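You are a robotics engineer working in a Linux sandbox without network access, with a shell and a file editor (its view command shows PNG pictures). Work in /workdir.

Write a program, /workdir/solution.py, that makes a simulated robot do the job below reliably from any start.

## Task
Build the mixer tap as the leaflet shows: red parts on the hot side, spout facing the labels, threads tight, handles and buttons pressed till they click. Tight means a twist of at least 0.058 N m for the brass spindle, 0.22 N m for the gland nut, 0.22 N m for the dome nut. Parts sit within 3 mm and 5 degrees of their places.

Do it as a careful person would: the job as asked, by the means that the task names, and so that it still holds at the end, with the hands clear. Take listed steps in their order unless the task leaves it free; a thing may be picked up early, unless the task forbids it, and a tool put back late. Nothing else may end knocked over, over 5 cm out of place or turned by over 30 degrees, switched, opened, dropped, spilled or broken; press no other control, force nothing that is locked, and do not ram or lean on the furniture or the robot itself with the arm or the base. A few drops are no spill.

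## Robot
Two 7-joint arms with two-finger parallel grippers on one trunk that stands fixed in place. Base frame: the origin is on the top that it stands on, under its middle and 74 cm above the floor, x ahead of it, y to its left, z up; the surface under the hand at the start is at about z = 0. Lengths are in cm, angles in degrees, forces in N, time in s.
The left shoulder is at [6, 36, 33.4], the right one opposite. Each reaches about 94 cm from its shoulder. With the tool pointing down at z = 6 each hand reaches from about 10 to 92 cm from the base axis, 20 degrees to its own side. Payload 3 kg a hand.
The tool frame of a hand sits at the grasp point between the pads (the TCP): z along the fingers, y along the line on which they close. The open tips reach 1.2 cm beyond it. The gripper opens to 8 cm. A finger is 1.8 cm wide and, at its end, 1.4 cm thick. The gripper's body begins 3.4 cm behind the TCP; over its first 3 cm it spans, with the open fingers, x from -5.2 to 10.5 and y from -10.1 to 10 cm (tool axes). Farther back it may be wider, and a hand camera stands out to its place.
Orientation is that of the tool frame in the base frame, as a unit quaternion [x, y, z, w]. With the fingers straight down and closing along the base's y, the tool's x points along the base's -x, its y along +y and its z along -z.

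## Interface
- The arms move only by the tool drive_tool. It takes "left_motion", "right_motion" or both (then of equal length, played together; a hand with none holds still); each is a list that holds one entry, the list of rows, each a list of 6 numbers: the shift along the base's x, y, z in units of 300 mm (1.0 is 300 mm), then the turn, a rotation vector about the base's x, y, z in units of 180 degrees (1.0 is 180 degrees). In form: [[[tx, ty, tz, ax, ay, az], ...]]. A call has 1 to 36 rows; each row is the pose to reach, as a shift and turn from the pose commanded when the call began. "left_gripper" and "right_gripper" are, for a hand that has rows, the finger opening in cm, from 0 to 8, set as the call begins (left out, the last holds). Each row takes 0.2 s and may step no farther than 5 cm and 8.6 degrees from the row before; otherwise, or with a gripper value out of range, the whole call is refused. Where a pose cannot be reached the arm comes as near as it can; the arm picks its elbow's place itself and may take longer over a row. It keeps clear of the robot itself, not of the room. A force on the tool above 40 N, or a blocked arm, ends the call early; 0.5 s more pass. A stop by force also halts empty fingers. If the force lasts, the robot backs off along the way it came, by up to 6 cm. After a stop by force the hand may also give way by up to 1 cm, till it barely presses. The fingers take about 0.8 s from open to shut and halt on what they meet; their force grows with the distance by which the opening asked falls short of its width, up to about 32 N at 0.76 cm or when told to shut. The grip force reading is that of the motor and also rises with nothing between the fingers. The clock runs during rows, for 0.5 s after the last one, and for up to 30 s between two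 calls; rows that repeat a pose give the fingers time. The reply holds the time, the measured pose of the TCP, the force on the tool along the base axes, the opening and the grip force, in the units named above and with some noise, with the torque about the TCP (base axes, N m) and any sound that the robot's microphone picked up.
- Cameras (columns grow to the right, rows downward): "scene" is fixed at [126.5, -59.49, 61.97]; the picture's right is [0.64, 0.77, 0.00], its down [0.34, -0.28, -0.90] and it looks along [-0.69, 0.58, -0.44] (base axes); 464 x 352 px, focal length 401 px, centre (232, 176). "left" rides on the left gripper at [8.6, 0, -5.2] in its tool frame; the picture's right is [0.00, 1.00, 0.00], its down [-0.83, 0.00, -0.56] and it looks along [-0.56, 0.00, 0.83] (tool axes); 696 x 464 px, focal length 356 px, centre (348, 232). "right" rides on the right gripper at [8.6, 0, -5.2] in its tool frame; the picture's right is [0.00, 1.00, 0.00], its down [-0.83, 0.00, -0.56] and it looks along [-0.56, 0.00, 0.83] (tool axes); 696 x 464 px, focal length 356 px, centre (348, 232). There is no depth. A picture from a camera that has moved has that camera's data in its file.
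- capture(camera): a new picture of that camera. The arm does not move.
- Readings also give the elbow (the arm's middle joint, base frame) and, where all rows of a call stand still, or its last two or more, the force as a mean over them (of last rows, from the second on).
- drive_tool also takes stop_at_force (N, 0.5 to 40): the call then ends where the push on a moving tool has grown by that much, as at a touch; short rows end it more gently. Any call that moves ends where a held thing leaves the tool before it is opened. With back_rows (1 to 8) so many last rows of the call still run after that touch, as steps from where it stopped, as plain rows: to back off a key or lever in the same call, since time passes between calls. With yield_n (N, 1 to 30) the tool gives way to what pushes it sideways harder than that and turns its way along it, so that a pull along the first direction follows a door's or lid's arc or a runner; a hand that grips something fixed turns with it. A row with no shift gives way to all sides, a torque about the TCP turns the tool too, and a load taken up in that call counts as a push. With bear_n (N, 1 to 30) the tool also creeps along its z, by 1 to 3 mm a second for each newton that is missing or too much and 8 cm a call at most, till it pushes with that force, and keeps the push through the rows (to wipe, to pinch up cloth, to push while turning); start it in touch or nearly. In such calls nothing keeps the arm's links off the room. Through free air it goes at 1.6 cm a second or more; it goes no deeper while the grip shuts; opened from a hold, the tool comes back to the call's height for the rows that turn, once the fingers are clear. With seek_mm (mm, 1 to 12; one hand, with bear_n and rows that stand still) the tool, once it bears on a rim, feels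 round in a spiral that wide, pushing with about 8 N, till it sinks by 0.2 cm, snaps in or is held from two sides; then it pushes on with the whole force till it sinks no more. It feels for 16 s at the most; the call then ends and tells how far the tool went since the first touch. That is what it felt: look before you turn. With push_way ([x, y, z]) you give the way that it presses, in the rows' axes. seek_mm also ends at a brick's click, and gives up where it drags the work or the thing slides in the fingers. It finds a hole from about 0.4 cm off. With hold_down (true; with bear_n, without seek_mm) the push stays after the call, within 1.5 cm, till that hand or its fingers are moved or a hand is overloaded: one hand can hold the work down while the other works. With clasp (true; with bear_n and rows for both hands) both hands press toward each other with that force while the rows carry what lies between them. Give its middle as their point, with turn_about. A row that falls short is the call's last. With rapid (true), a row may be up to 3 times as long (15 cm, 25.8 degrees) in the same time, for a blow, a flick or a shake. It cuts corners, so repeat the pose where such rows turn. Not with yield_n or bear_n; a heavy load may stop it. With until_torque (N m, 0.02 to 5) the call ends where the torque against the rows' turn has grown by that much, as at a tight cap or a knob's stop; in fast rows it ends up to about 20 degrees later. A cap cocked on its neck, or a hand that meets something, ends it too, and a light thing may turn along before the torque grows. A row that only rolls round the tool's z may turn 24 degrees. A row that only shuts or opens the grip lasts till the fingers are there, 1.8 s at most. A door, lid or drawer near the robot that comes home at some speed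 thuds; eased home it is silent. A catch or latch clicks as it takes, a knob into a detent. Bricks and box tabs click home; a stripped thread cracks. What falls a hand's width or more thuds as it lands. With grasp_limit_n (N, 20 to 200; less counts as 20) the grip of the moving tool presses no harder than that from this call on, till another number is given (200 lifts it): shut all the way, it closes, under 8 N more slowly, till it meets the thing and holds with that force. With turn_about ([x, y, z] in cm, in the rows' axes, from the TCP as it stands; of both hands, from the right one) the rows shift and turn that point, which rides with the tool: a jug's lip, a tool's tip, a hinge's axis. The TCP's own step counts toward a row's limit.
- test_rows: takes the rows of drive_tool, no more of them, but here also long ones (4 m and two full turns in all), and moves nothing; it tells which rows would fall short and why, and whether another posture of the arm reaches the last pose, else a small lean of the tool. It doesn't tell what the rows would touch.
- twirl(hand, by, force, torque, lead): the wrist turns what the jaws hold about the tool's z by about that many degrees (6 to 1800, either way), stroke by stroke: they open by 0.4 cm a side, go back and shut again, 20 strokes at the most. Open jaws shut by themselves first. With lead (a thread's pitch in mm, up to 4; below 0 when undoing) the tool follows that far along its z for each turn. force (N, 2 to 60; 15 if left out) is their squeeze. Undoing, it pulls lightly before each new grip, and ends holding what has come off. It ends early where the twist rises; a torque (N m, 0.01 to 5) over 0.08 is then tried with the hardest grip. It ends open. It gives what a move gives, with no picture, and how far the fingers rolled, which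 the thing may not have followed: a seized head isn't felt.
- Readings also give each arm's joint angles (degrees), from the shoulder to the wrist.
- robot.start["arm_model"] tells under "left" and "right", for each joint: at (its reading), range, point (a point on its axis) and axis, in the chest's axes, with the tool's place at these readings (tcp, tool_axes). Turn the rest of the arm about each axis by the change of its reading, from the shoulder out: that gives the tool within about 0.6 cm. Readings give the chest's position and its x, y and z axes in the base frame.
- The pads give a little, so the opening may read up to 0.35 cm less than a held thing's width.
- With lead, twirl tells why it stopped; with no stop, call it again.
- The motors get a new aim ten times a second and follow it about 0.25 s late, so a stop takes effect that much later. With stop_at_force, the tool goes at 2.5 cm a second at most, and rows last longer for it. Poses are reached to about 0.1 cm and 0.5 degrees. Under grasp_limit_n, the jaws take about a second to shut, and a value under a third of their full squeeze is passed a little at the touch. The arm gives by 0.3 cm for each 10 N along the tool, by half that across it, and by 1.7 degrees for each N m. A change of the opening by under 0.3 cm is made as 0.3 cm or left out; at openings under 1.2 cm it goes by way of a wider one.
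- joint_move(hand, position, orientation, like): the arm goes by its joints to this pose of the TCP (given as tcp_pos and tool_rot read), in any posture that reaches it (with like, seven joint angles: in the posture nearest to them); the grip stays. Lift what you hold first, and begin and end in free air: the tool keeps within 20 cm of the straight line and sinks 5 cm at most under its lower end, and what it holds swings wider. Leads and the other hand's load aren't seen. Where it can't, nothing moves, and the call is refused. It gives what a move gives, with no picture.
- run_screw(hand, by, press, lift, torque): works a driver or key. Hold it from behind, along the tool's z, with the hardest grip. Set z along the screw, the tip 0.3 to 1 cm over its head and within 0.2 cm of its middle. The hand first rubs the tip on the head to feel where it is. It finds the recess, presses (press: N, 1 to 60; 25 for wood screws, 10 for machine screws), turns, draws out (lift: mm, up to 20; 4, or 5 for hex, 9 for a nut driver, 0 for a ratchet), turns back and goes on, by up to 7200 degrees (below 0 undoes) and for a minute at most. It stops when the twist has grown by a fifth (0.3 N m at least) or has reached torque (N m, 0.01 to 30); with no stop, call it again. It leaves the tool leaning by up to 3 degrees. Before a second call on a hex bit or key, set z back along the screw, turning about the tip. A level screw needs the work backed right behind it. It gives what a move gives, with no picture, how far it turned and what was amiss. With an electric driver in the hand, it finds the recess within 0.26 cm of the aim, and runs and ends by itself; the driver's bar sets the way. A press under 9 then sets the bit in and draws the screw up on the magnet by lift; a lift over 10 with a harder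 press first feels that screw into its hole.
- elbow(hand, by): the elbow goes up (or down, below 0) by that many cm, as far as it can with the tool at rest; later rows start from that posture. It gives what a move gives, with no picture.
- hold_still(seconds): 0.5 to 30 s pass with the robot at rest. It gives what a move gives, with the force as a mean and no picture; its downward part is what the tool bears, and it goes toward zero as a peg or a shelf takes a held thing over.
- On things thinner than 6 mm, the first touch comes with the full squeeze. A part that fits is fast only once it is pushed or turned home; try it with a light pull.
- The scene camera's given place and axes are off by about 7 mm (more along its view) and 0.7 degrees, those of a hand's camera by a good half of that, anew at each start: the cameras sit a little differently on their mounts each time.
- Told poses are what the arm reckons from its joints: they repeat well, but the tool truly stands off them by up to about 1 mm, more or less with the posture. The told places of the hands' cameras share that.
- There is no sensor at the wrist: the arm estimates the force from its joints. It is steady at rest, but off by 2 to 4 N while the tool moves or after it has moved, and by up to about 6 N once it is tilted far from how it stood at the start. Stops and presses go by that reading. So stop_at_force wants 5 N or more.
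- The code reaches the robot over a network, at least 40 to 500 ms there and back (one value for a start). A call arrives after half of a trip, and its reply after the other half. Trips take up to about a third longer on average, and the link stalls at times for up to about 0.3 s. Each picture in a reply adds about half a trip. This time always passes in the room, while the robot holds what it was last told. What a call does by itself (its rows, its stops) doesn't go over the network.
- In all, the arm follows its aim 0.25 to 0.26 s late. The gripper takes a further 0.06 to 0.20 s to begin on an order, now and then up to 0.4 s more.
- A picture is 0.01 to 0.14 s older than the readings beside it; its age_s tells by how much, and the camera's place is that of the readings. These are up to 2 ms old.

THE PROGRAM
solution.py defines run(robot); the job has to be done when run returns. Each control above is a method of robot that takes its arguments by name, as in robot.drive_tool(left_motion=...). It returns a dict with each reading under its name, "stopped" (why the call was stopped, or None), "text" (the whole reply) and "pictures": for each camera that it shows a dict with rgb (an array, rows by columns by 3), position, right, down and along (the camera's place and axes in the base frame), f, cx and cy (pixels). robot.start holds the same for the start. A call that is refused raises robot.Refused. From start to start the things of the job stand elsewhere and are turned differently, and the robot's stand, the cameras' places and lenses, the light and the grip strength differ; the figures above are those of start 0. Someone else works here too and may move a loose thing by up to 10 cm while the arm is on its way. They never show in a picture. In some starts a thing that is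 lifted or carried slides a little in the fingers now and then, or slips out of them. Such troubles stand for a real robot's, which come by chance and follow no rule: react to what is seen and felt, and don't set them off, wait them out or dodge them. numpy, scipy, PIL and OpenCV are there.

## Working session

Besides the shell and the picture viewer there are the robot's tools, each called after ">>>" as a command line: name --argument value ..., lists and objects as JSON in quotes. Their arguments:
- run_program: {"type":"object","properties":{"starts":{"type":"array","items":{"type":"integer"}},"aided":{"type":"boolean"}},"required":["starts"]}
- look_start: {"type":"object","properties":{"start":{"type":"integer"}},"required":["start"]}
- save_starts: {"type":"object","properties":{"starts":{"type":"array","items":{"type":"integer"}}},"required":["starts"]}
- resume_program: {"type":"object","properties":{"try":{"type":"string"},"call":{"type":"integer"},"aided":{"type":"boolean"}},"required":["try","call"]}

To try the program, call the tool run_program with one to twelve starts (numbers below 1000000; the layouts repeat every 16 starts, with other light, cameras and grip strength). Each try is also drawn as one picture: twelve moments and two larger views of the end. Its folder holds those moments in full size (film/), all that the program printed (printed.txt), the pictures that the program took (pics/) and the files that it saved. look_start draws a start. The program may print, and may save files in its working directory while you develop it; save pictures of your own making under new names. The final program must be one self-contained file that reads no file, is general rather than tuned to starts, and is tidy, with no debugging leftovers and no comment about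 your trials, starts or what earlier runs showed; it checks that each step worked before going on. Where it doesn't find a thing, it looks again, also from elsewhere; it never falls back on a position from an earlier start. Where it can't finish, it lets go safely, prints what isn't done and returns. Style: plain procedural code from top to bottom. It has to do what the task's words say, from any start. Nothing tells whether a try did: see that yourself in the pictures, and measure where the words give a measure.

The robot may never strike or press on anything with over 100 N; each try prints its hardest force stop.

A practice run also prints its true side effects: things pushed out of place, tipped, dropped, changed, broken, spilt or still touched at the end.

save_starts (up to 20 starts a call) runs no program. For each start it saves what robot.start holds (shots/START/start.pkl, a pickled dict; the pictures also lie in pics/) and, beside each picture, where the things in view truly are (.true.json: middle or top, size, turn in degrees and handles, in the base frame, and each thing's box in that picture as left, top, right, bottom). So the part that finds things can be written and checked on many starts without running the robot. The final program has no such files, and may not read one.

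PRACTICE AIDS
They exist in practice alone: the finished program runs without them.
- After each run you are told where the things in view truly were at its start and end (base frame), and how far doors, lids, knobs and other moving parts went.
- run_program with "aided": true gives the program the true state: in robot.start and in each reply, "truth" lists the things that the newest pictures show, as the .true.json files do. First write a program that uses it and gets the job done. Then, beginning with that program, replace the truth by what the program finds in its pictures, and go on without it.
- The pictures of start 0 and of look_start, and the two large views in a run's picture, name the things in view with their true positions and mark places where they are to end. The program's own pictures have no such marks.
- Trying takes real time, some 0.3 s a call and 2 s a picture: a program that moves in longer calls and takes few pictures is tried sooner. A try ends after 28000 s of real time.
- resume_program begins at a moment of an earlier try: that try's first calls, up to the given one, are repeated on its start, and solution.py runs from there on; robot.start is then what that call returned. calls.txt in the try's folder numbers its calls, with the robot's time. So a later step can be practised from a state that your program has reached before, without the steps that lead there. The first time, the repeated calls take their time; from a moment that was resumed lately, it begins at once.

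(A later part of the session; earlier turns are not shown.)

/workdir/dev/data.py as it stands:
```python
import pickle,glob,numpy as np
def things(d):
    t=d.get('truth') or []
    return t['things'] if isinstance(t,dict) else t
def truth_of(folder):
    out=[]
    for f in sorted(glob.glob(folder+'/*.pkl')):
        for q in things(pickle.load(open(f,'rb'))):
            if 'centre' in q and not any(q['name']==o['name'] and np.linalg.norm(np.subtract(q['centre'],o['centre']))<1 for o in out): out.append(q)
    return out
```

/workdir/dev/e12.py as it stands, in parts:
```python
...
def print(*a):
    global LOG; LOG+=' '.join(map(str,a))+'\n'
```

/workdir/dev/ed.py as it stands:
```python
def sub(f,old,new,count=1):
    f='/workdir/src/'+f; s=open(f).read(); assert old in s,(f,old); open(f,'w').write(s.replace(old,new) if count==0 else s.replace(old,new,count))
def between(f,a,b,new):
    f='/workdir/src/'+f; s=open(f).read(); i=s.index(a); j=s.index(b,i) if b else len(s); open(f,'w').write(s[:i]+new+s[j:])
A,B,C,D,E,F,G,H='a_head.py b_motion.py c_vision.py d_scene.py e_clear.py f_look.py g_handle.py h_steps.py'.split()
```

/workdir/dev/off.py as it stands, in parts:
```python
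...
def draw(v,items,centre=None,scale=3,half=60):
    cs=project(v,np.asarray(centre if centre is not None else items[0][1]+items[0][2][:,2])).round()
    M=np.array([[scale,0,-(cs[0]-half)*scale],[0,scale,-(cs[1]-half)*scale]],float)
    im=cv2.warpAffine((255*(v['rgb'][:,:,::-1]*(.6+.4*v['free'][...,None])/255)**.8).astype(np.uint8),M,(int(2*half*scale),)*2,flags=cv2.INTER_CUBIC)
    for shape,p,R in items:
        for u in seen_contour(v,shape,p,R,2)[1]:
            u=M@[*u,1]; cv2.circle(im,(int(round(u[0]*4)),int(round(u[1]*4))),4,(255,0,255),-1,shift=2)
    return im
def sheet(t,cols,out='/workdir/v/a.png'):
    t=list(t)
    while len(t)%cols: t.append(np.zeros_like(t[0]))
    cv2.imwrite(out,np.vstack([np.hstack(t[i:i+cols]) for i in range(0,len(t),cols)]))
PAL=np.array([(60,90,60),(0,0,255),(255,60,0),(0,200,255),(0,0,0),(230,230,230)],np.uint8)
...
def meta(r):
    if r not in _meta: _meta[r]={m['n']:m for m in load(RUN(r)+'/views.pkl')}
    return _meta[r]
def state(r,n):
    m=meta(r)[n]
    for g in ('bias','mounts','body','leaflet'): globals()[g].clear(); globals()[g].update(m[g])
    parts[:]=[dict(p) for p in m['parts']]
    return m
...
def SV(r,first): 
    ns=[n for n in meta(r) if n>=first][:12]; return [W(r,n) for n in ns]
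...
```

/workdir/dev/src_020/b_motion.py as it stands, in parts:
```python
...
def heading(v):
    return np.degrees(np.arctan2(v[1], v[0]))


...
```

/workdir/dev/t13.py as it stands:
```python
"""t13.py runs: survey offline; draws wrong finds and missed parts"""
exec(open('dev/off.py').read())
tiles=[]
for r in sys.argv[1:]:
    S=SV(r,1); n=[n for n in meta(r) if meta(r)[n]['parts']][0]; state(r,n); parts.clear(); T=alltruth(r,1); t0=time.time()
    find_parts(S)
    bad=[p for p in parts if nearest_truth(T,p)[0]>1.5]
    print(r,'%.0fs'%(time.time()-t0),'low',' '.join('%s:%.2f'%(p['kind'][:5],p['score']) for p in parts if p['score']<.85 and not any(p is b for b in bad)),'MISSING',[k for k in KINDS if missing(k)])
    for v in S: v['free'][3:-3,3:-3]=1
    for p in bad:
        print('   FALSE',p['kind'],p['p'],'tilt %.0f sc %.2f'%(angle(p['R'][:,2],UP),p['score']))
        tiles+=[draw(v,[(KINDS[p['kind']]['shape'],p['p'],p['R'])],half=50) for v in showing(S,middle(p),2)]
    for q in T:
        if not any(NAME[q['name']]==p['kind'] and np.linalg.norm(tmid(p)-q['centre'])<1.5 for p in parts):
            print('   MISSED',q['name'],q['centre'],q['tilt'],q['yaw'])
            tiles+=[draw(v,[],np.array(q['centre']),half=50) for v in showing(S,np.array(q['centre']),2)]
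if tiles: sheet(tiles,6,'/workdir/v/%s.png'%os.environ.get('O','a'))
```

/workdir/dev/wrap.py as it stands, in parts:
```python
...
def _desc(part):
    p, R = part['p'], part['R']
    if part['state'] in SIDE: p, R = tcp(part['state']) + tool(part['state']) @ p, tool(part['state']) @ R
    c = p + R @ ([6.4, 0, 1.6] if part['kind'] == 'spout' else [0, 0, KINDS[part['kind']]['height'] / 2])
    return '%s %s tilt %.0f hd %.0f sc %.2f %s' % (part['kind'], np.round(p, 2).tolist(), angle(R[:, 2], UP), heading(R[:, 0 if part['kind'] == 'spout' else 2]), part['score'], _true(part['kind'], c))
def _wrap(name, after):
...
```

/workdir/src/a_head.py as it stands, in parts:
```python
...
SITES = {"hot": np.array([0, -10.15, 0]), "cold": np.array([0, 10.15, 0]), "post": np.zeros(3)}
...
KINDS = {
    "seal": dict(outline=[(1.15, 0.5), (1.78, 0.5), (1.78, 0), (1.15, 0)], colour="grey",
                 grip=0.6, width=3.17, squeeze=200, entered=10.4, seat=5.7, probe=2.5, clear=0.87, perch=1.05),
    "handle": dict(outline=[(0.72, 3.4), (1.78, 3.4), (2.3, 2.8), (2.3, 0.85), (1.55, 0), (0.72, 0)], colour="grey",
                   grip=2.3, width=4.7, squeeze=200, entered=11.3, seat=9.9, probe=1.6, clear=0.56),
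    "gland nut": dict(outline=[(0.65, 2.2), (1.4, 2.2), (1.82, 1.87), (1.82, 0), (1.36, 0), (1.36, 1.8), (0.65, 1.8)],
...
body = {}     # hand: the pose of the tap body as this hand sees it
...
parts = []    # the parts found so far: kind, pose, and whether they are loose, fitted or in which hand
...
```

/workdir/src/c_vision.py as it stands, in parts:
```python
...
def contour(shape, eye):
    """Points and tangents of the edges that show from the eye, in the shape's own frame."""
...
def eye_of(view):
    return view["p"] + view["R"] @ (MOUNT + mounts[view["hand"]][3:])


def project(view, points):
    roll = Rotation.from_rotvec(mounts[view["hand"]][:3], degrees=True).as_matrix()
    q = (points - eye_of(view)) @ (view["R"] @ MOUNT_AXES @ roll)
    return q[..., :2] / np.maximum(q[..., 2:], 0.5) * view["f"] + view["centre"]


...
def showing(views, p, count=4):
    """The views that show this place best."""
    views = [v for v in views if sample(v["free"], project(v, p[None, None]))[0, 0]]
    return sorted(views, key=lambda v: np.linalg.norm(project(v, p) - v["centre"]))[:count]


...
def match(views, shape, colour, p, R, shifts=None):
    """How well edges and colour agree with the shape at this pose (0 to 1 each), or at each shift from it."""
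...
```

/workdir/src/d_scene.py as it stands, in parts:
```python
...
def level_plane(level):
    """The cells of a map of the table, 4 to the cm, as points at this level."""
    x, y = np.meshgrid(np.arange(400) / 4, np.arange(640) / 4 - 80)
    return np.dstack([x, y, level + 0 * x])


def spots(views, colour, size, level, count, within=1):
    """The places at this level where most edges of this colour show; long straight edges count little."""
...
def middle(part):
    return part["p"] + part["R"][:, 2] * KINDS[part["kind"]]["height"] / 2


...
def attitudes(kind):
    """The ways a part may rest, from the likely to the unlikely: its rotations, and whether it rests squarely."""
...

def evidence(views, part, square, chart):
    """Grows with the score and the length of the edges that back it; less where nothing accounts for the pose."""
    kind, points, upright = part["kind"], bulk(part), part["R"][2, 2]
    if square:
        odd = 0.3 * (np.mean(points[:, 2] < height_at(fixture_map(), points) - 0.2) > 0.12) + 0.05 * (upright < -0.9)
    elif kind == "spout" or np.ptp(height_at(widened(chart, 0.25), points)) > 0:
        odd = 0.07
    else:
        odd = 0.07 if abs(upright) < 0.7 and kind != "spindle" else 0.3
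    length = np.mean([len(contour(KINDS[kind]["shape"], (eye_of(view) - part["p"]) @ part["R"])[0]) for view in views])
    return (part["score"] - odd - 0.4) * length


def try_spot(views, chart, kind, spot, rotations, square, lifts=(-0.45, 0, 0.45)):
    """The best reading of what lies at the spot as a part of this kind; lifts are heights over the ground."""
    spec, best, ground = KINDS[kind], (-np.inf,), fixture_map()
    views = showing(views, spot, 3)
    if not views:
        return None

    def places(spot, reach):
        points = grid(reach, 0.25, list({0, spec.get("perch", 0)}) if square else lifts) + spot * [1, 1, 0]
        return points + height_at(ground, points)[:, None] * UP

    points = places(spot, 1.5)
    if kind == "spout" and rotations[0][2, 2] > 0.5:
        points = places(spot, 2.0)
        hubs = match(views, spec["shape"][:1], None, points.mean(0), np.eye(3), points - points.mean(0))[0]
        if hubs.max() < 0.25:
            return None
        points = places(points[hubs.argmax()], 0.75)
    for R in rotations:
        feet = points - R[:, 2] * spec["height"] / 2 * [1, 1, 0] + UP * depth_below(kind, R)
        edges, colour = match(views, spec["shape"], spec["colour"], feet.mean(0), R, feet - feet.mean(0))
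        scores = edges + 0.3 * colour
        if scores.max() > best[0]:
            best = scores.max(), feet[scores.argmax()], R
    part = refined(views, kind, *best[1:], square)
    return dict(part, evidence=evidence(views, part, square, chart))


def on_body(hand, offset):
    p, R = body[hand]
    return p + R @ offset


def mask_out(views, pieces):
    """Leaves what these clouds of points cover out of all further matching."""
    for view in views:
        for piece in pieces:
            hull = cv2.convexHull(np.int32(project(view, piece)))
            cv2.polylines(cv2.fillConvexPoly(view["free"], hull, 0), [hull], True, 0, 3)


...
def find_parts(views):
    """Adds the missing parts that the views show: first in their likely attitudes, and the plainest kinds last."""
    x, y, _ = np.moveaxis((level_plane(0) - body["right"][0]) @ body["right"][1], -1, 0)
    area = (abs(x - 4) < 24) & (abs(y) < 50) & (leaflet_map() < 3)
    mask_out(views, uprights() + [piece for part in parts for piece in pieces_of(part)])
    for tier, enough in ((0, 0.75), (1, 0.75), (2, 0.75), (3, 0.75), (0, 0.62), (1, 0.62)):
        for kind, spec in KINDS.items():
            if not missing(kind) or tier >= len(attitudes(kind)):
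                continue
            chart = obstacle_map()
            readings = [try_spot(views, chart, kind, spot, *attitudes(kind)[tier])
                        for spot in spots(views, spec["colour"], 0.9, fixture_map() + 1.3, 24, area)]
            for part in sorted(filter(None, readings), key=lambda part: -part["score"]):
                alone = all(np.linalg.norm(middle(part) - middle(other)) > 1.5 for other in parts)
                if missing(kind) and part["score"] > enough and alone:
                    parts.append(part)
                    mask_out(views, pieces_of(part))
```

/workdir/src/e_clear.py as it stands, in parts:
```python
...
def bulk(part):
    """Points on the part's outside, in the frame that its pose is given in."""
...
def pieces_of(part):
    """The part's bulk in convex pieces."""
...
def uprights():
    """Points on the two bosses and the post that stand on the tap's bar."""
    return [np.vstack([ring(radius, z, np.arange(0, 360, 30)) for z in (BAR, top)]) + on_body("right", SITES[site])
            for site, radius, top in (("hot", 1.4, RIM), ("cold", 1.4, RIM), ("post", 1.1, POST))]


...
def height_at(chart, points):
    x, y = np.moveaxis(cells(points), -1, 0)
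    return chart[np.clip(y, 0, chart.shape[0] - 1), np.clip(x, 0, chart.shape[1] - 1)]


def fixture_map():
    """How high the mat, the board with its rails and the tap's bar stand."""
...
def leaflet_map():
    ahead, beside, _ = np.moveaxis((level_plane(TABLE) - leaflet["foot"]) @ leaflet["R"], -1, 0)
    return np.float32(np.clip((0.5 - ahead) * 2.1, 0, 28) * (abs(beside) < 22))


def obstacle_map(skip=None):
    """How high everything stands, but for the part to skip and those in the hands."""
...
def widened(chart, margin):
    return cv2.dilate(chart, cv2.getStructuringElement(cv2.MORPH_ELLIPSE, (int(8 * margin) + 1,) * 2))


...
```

```bash
cd /workdir && cp -r src dev/src_022 && cat > /tmp/e.py <<'E'
exec(open('dev/ed.py').read())
between(D,'def evidence(','def try_spot(','''def oddness(part, square, chart):
    """How much the score is to be doubted because nothing accounts for the part resting like this."""
    kind, points, upright = part["kind"], bulk(part), part["R"][2, 2]
    room = min(np.linalg.norm((middle(part) - on_body("right", site))[:2]) for site in SITES.values())
    if room < 1.1 + 0.8 * KINDS[kind]["radius"]:
        return 1
    if square:
        return 0.3 * (np.mean(points[:, 2] < height_at(fixture_map(), points) - 0.2) > 0.12) + 0.05 * (upright < -0.9)
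    if kind == "spout" or np.ptp(height_at(widened(chart, 0.25), points)) > 0:
        return 0.07
    return 0.07 if abs(upright) < 0.7 and kind != "spindle" else 0.3


''')
sub(D,'''    return dict(part, evidence=evidence(views, part, square, chart))
''','''    score = part["score"] - oddness(part, square, chart)
    length = np.mean([len(contour(spec["shape"], (eye_of(view) - part["p"]) @ part["R"])[0]) for view in views])
    return dict(part, score=score, evidence=(score - 0.4) * length)
''')
sub(D,'''            chart = obstacle_map()
            readings = [try_spot(views, chart, kind, spot, *attitudes(kind)[tier])
                        for spot in spots(views, spec["colour"], 0.9, fixture_map() + 1.3, 24, area)]
''','''            chart, size = obstacle_map(), max(0.9, 0.3 * spec["height"])
            readings = [try_spot(views, chart, kind, spot, *attitudes(kind)[tier])
                        for spot in spots(views, spec["colour"], size, fixture_map() + 1.3, 24, area)]
''')
E
python /tmp/e.py; cat > dev/P.sh <<'E'
#!/bin/bash
# P.sh script args... : runs the script on two halves of the args in parallel
s=$1; shift; n=$(( ($#+1)/2 )); rm -f v/a.png v/b.png
O=a python $s "${@:1:$n}" > /tmp/a.txt 2>&1 & O=b python $s "${@:$((n+1))}" > /tmp/b.txt 2>&1; wait; cat /tmp/a.txt /tmp/b.txt
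python -c "
import cv2,numpy as np
t=[x for x in (cv2.imread('v/a.png'),cv2.imread('v/b.png')) if x is not None]
if t: cv2.imwrite('v/a.png',np.vstack(t))" 2>/dev/null
E
chmod +x dev/P.sh; export OMP_NUM_THREADS=1; timeout 570 dev/P.sh dev/t13.py 020_1 020_13 020_0 019_5 020_3 020_2 020_4 019_0
```

```text
020_1 25s low spout:0.79 MISSING []
020_13 91s low dome :0.82 spind:0.72 MISSING ['spindle']
   MISSED brass spindle [43.2, 4.6, 1.7] 96 165.0
020_0 68s low gland:0.85 MISSING ['spindle']
   MISSED brass spindle [43.5, -34.1, 1.7] 96 168.0
019_5 21s low spind:0.83 spind:0.80 MISSING []
020_3 29s low spind:0.84 spind:0.79 washe:0.82 MISSING []
020_2 26s low  MISSING []
020_4 50s low dome :0.84 spind:0.79 MISSING []
019_0 66s low spout:0.83 spind:0.70 MISSING ['spindle']
   MISSED brass spindle [43.5, -34.1, 1.7] 96 168.0
```

```bash
cd /workdir && cat > /tmp/d.py <<'E'
exec(open('dev/off.py').read())
tiles=[]
for r,c in (('020_0',[43.5,-34.1,1.7]),('020_13',[43.2,4.6,1.7]),('020_1',[40.9,-35.7,1.7])):
    S=SV(r,1); n=[n for n in meta(r) if meta(r)[n]['parts']][0]; state(r,n); c=np.array(c)
    keep=[p for p in parts if p['kind']!='spindle' and list(KINDS).index(p['kind'])<5]; parts[:]=keep
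    x, y, _ = np.moveaxis((level_plane(0) - body["right"][0]) @ body["right"][1], -1, 0)
    area = (abs(x - 4) < 24) & (abs(y) < 50) & (leaflet_map() < 3)
    mask_out(S, uprights() + [piece for part in parts for piece in pieces_of(part)])
    for size in (.9,1.3,1.74):
        sp=spots(S,'brass',size,fixture_map()+1.3,24,area)
        for k,s in enumerate(sp):
            if np.linalg.norm((s-c)[:2])<4:
                x=try_spot(S,obstacle_map(),'spindle',s,*attitudes('spindle')[0]); print(r,size,k,len(sp),s-c,middle(x)-c,'hd %.0f sc %.2f'%(heading(x['R'][:,2]),x['score']))
    x=try_spot(S,obstacle_map(),'spindle',c,*attitudes('spindle')[0]); print('at truth',middle(x)-c,'hd %.0f sc %.2f'%(heading(x['R'][:,2]),x['score']),oddness(x,True,None),match(showing(S,c,3),KINDS['spindle']['shape'],'brass',x['p'],x['R']))
    for v in showing(S,c,3): tiles.append(draw(v,[(KINDS['spindle']['shape'],x['p'],x['R'])],c,half=50))
    for v in showing(S,c,3): u=project(v,c).astype(int); tiles.append(cv2.resize(PAL[cv2.getRectSubPix(v['colours'],(101,101),(float(u[0]),float(u[1])))],(300,300),interpolation=0))
sheet(tiles,6)
E
python /tmp/d.py
```

```text
020_0 0.9 3 24 [-0.5  -2.15  0.5 ] [-0.05 -0.67 -0.01] hd 80 sc 0.51
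020_0 0.9 12 24 [-0.25  0.1   0.5 ] [ 0.01 -0.07 -0.01] hd 81 sc 0.93
020_0 0.9 20 24 [0.5  2.35 0.5 ] [ 0.07  0.87 -0.01] hd 70 sc 0.30
020_0 1.3 4 24 [-0.5 -1.9  0.5] [-0.01 -0.39 -0.01] hd 80 sc 0.59
020_0 1.3 22 24 [0.25 1.35 0.5 ] [ 0.01 -0.07 -0.01] hd 81 sc 0.93
020_0 1.74 4 24 [-0.5 -1.9  0.5] [-0.01 -0.39 -0.01] hd 80 sc 0.59
020_0 1.74 16 24 [0.25 2.35 0.5 ] [ 0.07  0.87 -0.01] hd 70 sc 0.30
at truth [ 0.   -0.07 -0.01] hd 81 sc 0.93 0.0 (array([0.56]), array([0.7]))
020_13 0.9 2 24 [-0.45 -2.1   0.5 ] [-0.2  -0.6  -0.01] hd 75 sc 0.41
020_13 0.9 6 24 [-0.2   0.15  0.5 ] [-0.16  0.   -0.01] hd 72 sc 0.90
020_13 0.9 8 24 [0.55 2.4  0.5 ] [ 0.33  1.52 -0.01] hd -105 sc 0.51
020_13 1.3 2 24 [-0.45 -2.1   0.5 ] [-0.2  -0.6  -0.01] hd 75 sc 0.41
020_13 1.3 8 24 [0.55 1.15 0.5 ] [-0.13  0.06 -0.01] hd 72 sc 0.83
020_13 1.74 2 24 [-0.45 -1.85  0.5 ] [-0.14 -0.39 -0.01] hd 75 sc 0.52
020_13 1.74 13 24 [2.3 1.4 0.5] [ 0.76 -0.07 -0.01] hd 94 sc 0.16
at truth [-0.02  0.01 -0.01] hd 75 sc 1.01 0.0 (array([0.6]), array([0.9]))
020_1 0.9 7 24 [-0.9   1.95  0.5 ] [ 0.03  0.38 -0.01] hd -73 sc 0.31
020_1 1.3 18 24 [-0.9  1.7  0.5] [-0.07  0.05 -0.01] hd -67 sc 0.89
020_1 1.74 15 24 [-0.9  1.7  0.5] [-0.07  0.05 -0.01] hd -67 sc 0.89
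020_1 1.74 21 24 [ 1.35 -2.05  0.5 ] [ 0.38 -0.87 -0.01] hd 106 sc 0.33
at truth [-0.07  0.05 -0.01] hd -67 sc 0.89 0.0 (array([0.54]), array([0.71]))
```

View /workdir/v/a.png

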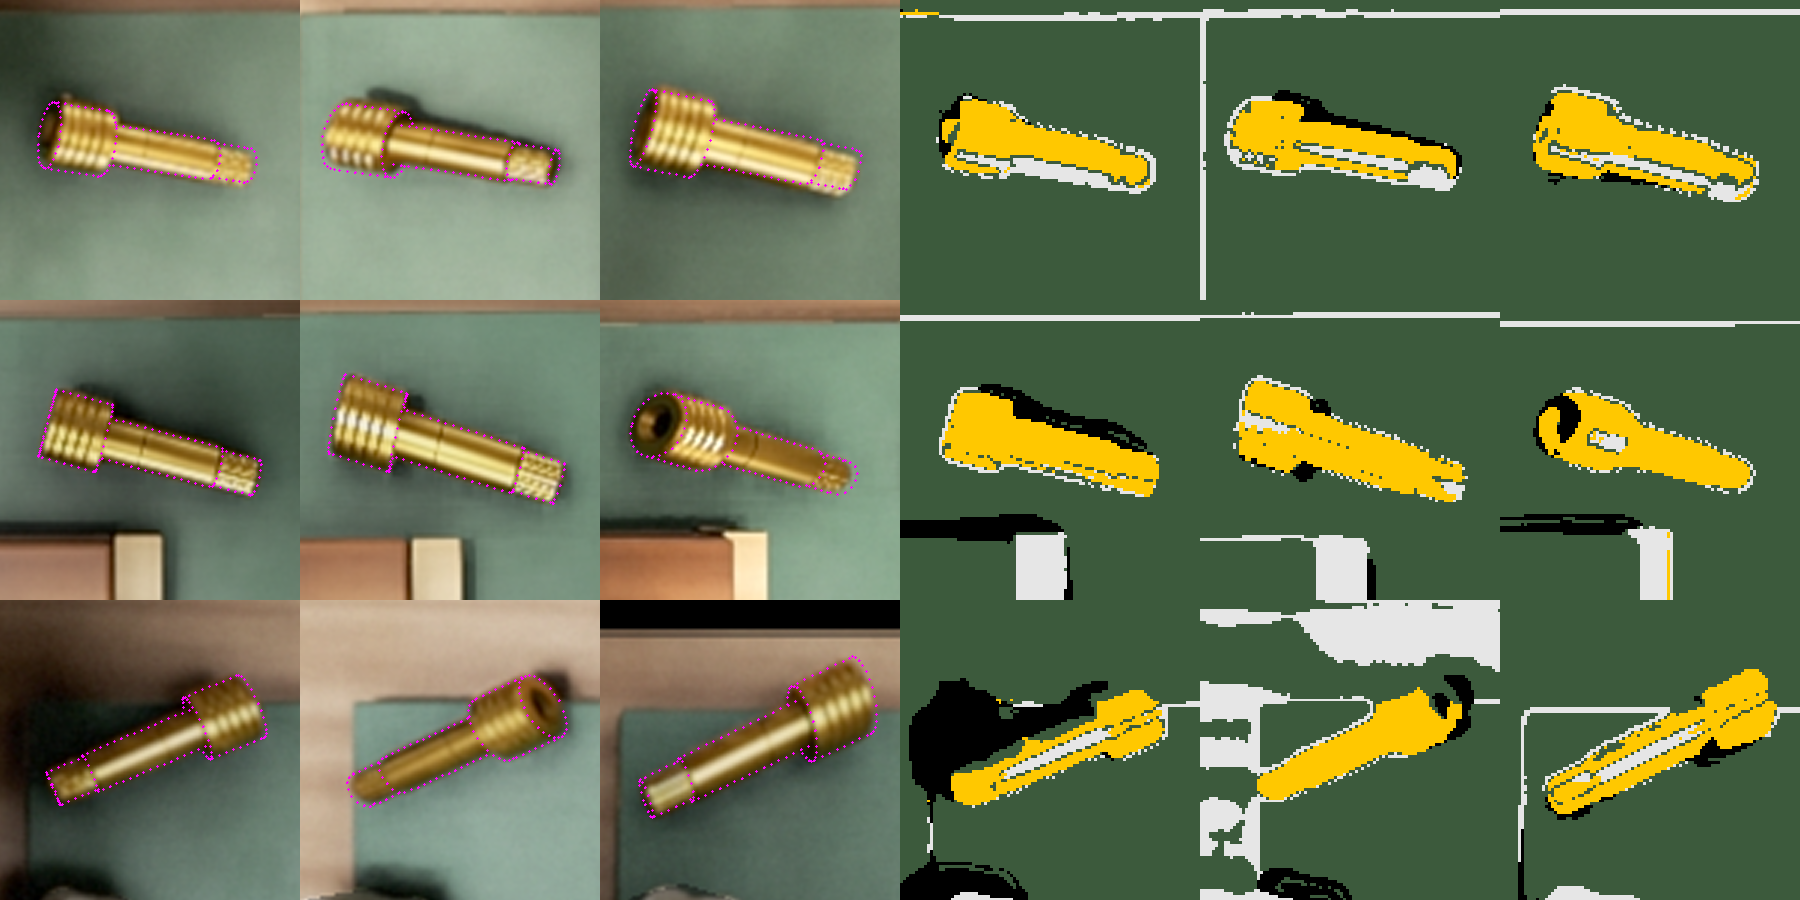

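```bash
cd /workdir && cat > /tmp/e.py <<'E'
exec(open('dev/ed.py').read())
sub(D,'''            chart, size = obstacle_map(), max(0.9, 0.3 * spec["height"])
''','''            chart = obstacle_map()
''')
sub(D,'spots(views, spec["colour"], size, fixture_map()','spots(views, spec["colour"], 0.9, fixture_map()')
sub(D,'''    points = places(spot, 1.5)
''','''    points = places(spot, 2.5 if kind == "spindle" else 1.5)
''')
E
python /tmp/e.py; export OMP_NUM_THREADS=1; timeout 570 dev/P.sh dev/t13.py 020_1 020_13 020_0 019_5 020_3 020_2 020_4 019_0; ls runs/021_start0 runs/013_start12 | head -30
```

```text
020_1 22s low spout:0.79 MISSING []
020_13 102s low dome :0.82 spind:0.72 MISSING []
020_0 26s low gland:0.85 MISSING []
019_5 24s low spind:0.84 MISSING []
020_3 30s low spind:0.84 spind:0.79 washe:0.82 MISSING []
020_2 26s low  MISSING []
020_4 74s low dome :0.84 spind:0.79 MISSING []
019_0 25s low spout:0.83 MISSING []
runs/013_start12:
cal.p
calls.txt
cl0.pkl
cl1.pkl
cl2.pkl
cl3.pkl
cl4.pkl
cr0.pkl
cr1.pkl
cr2.pkl
cr3.pkl
cr4.pkl
film
film.png
pics
printed.txt
sl0.pkl
sl1.pkl
sl2.pkl
sl3.pkl
solution.py
sr0.pkl
sr1.pkl
sr2.pkl
sr3.pkl
start.pkl

runs/021_start0:
calls.txt
```

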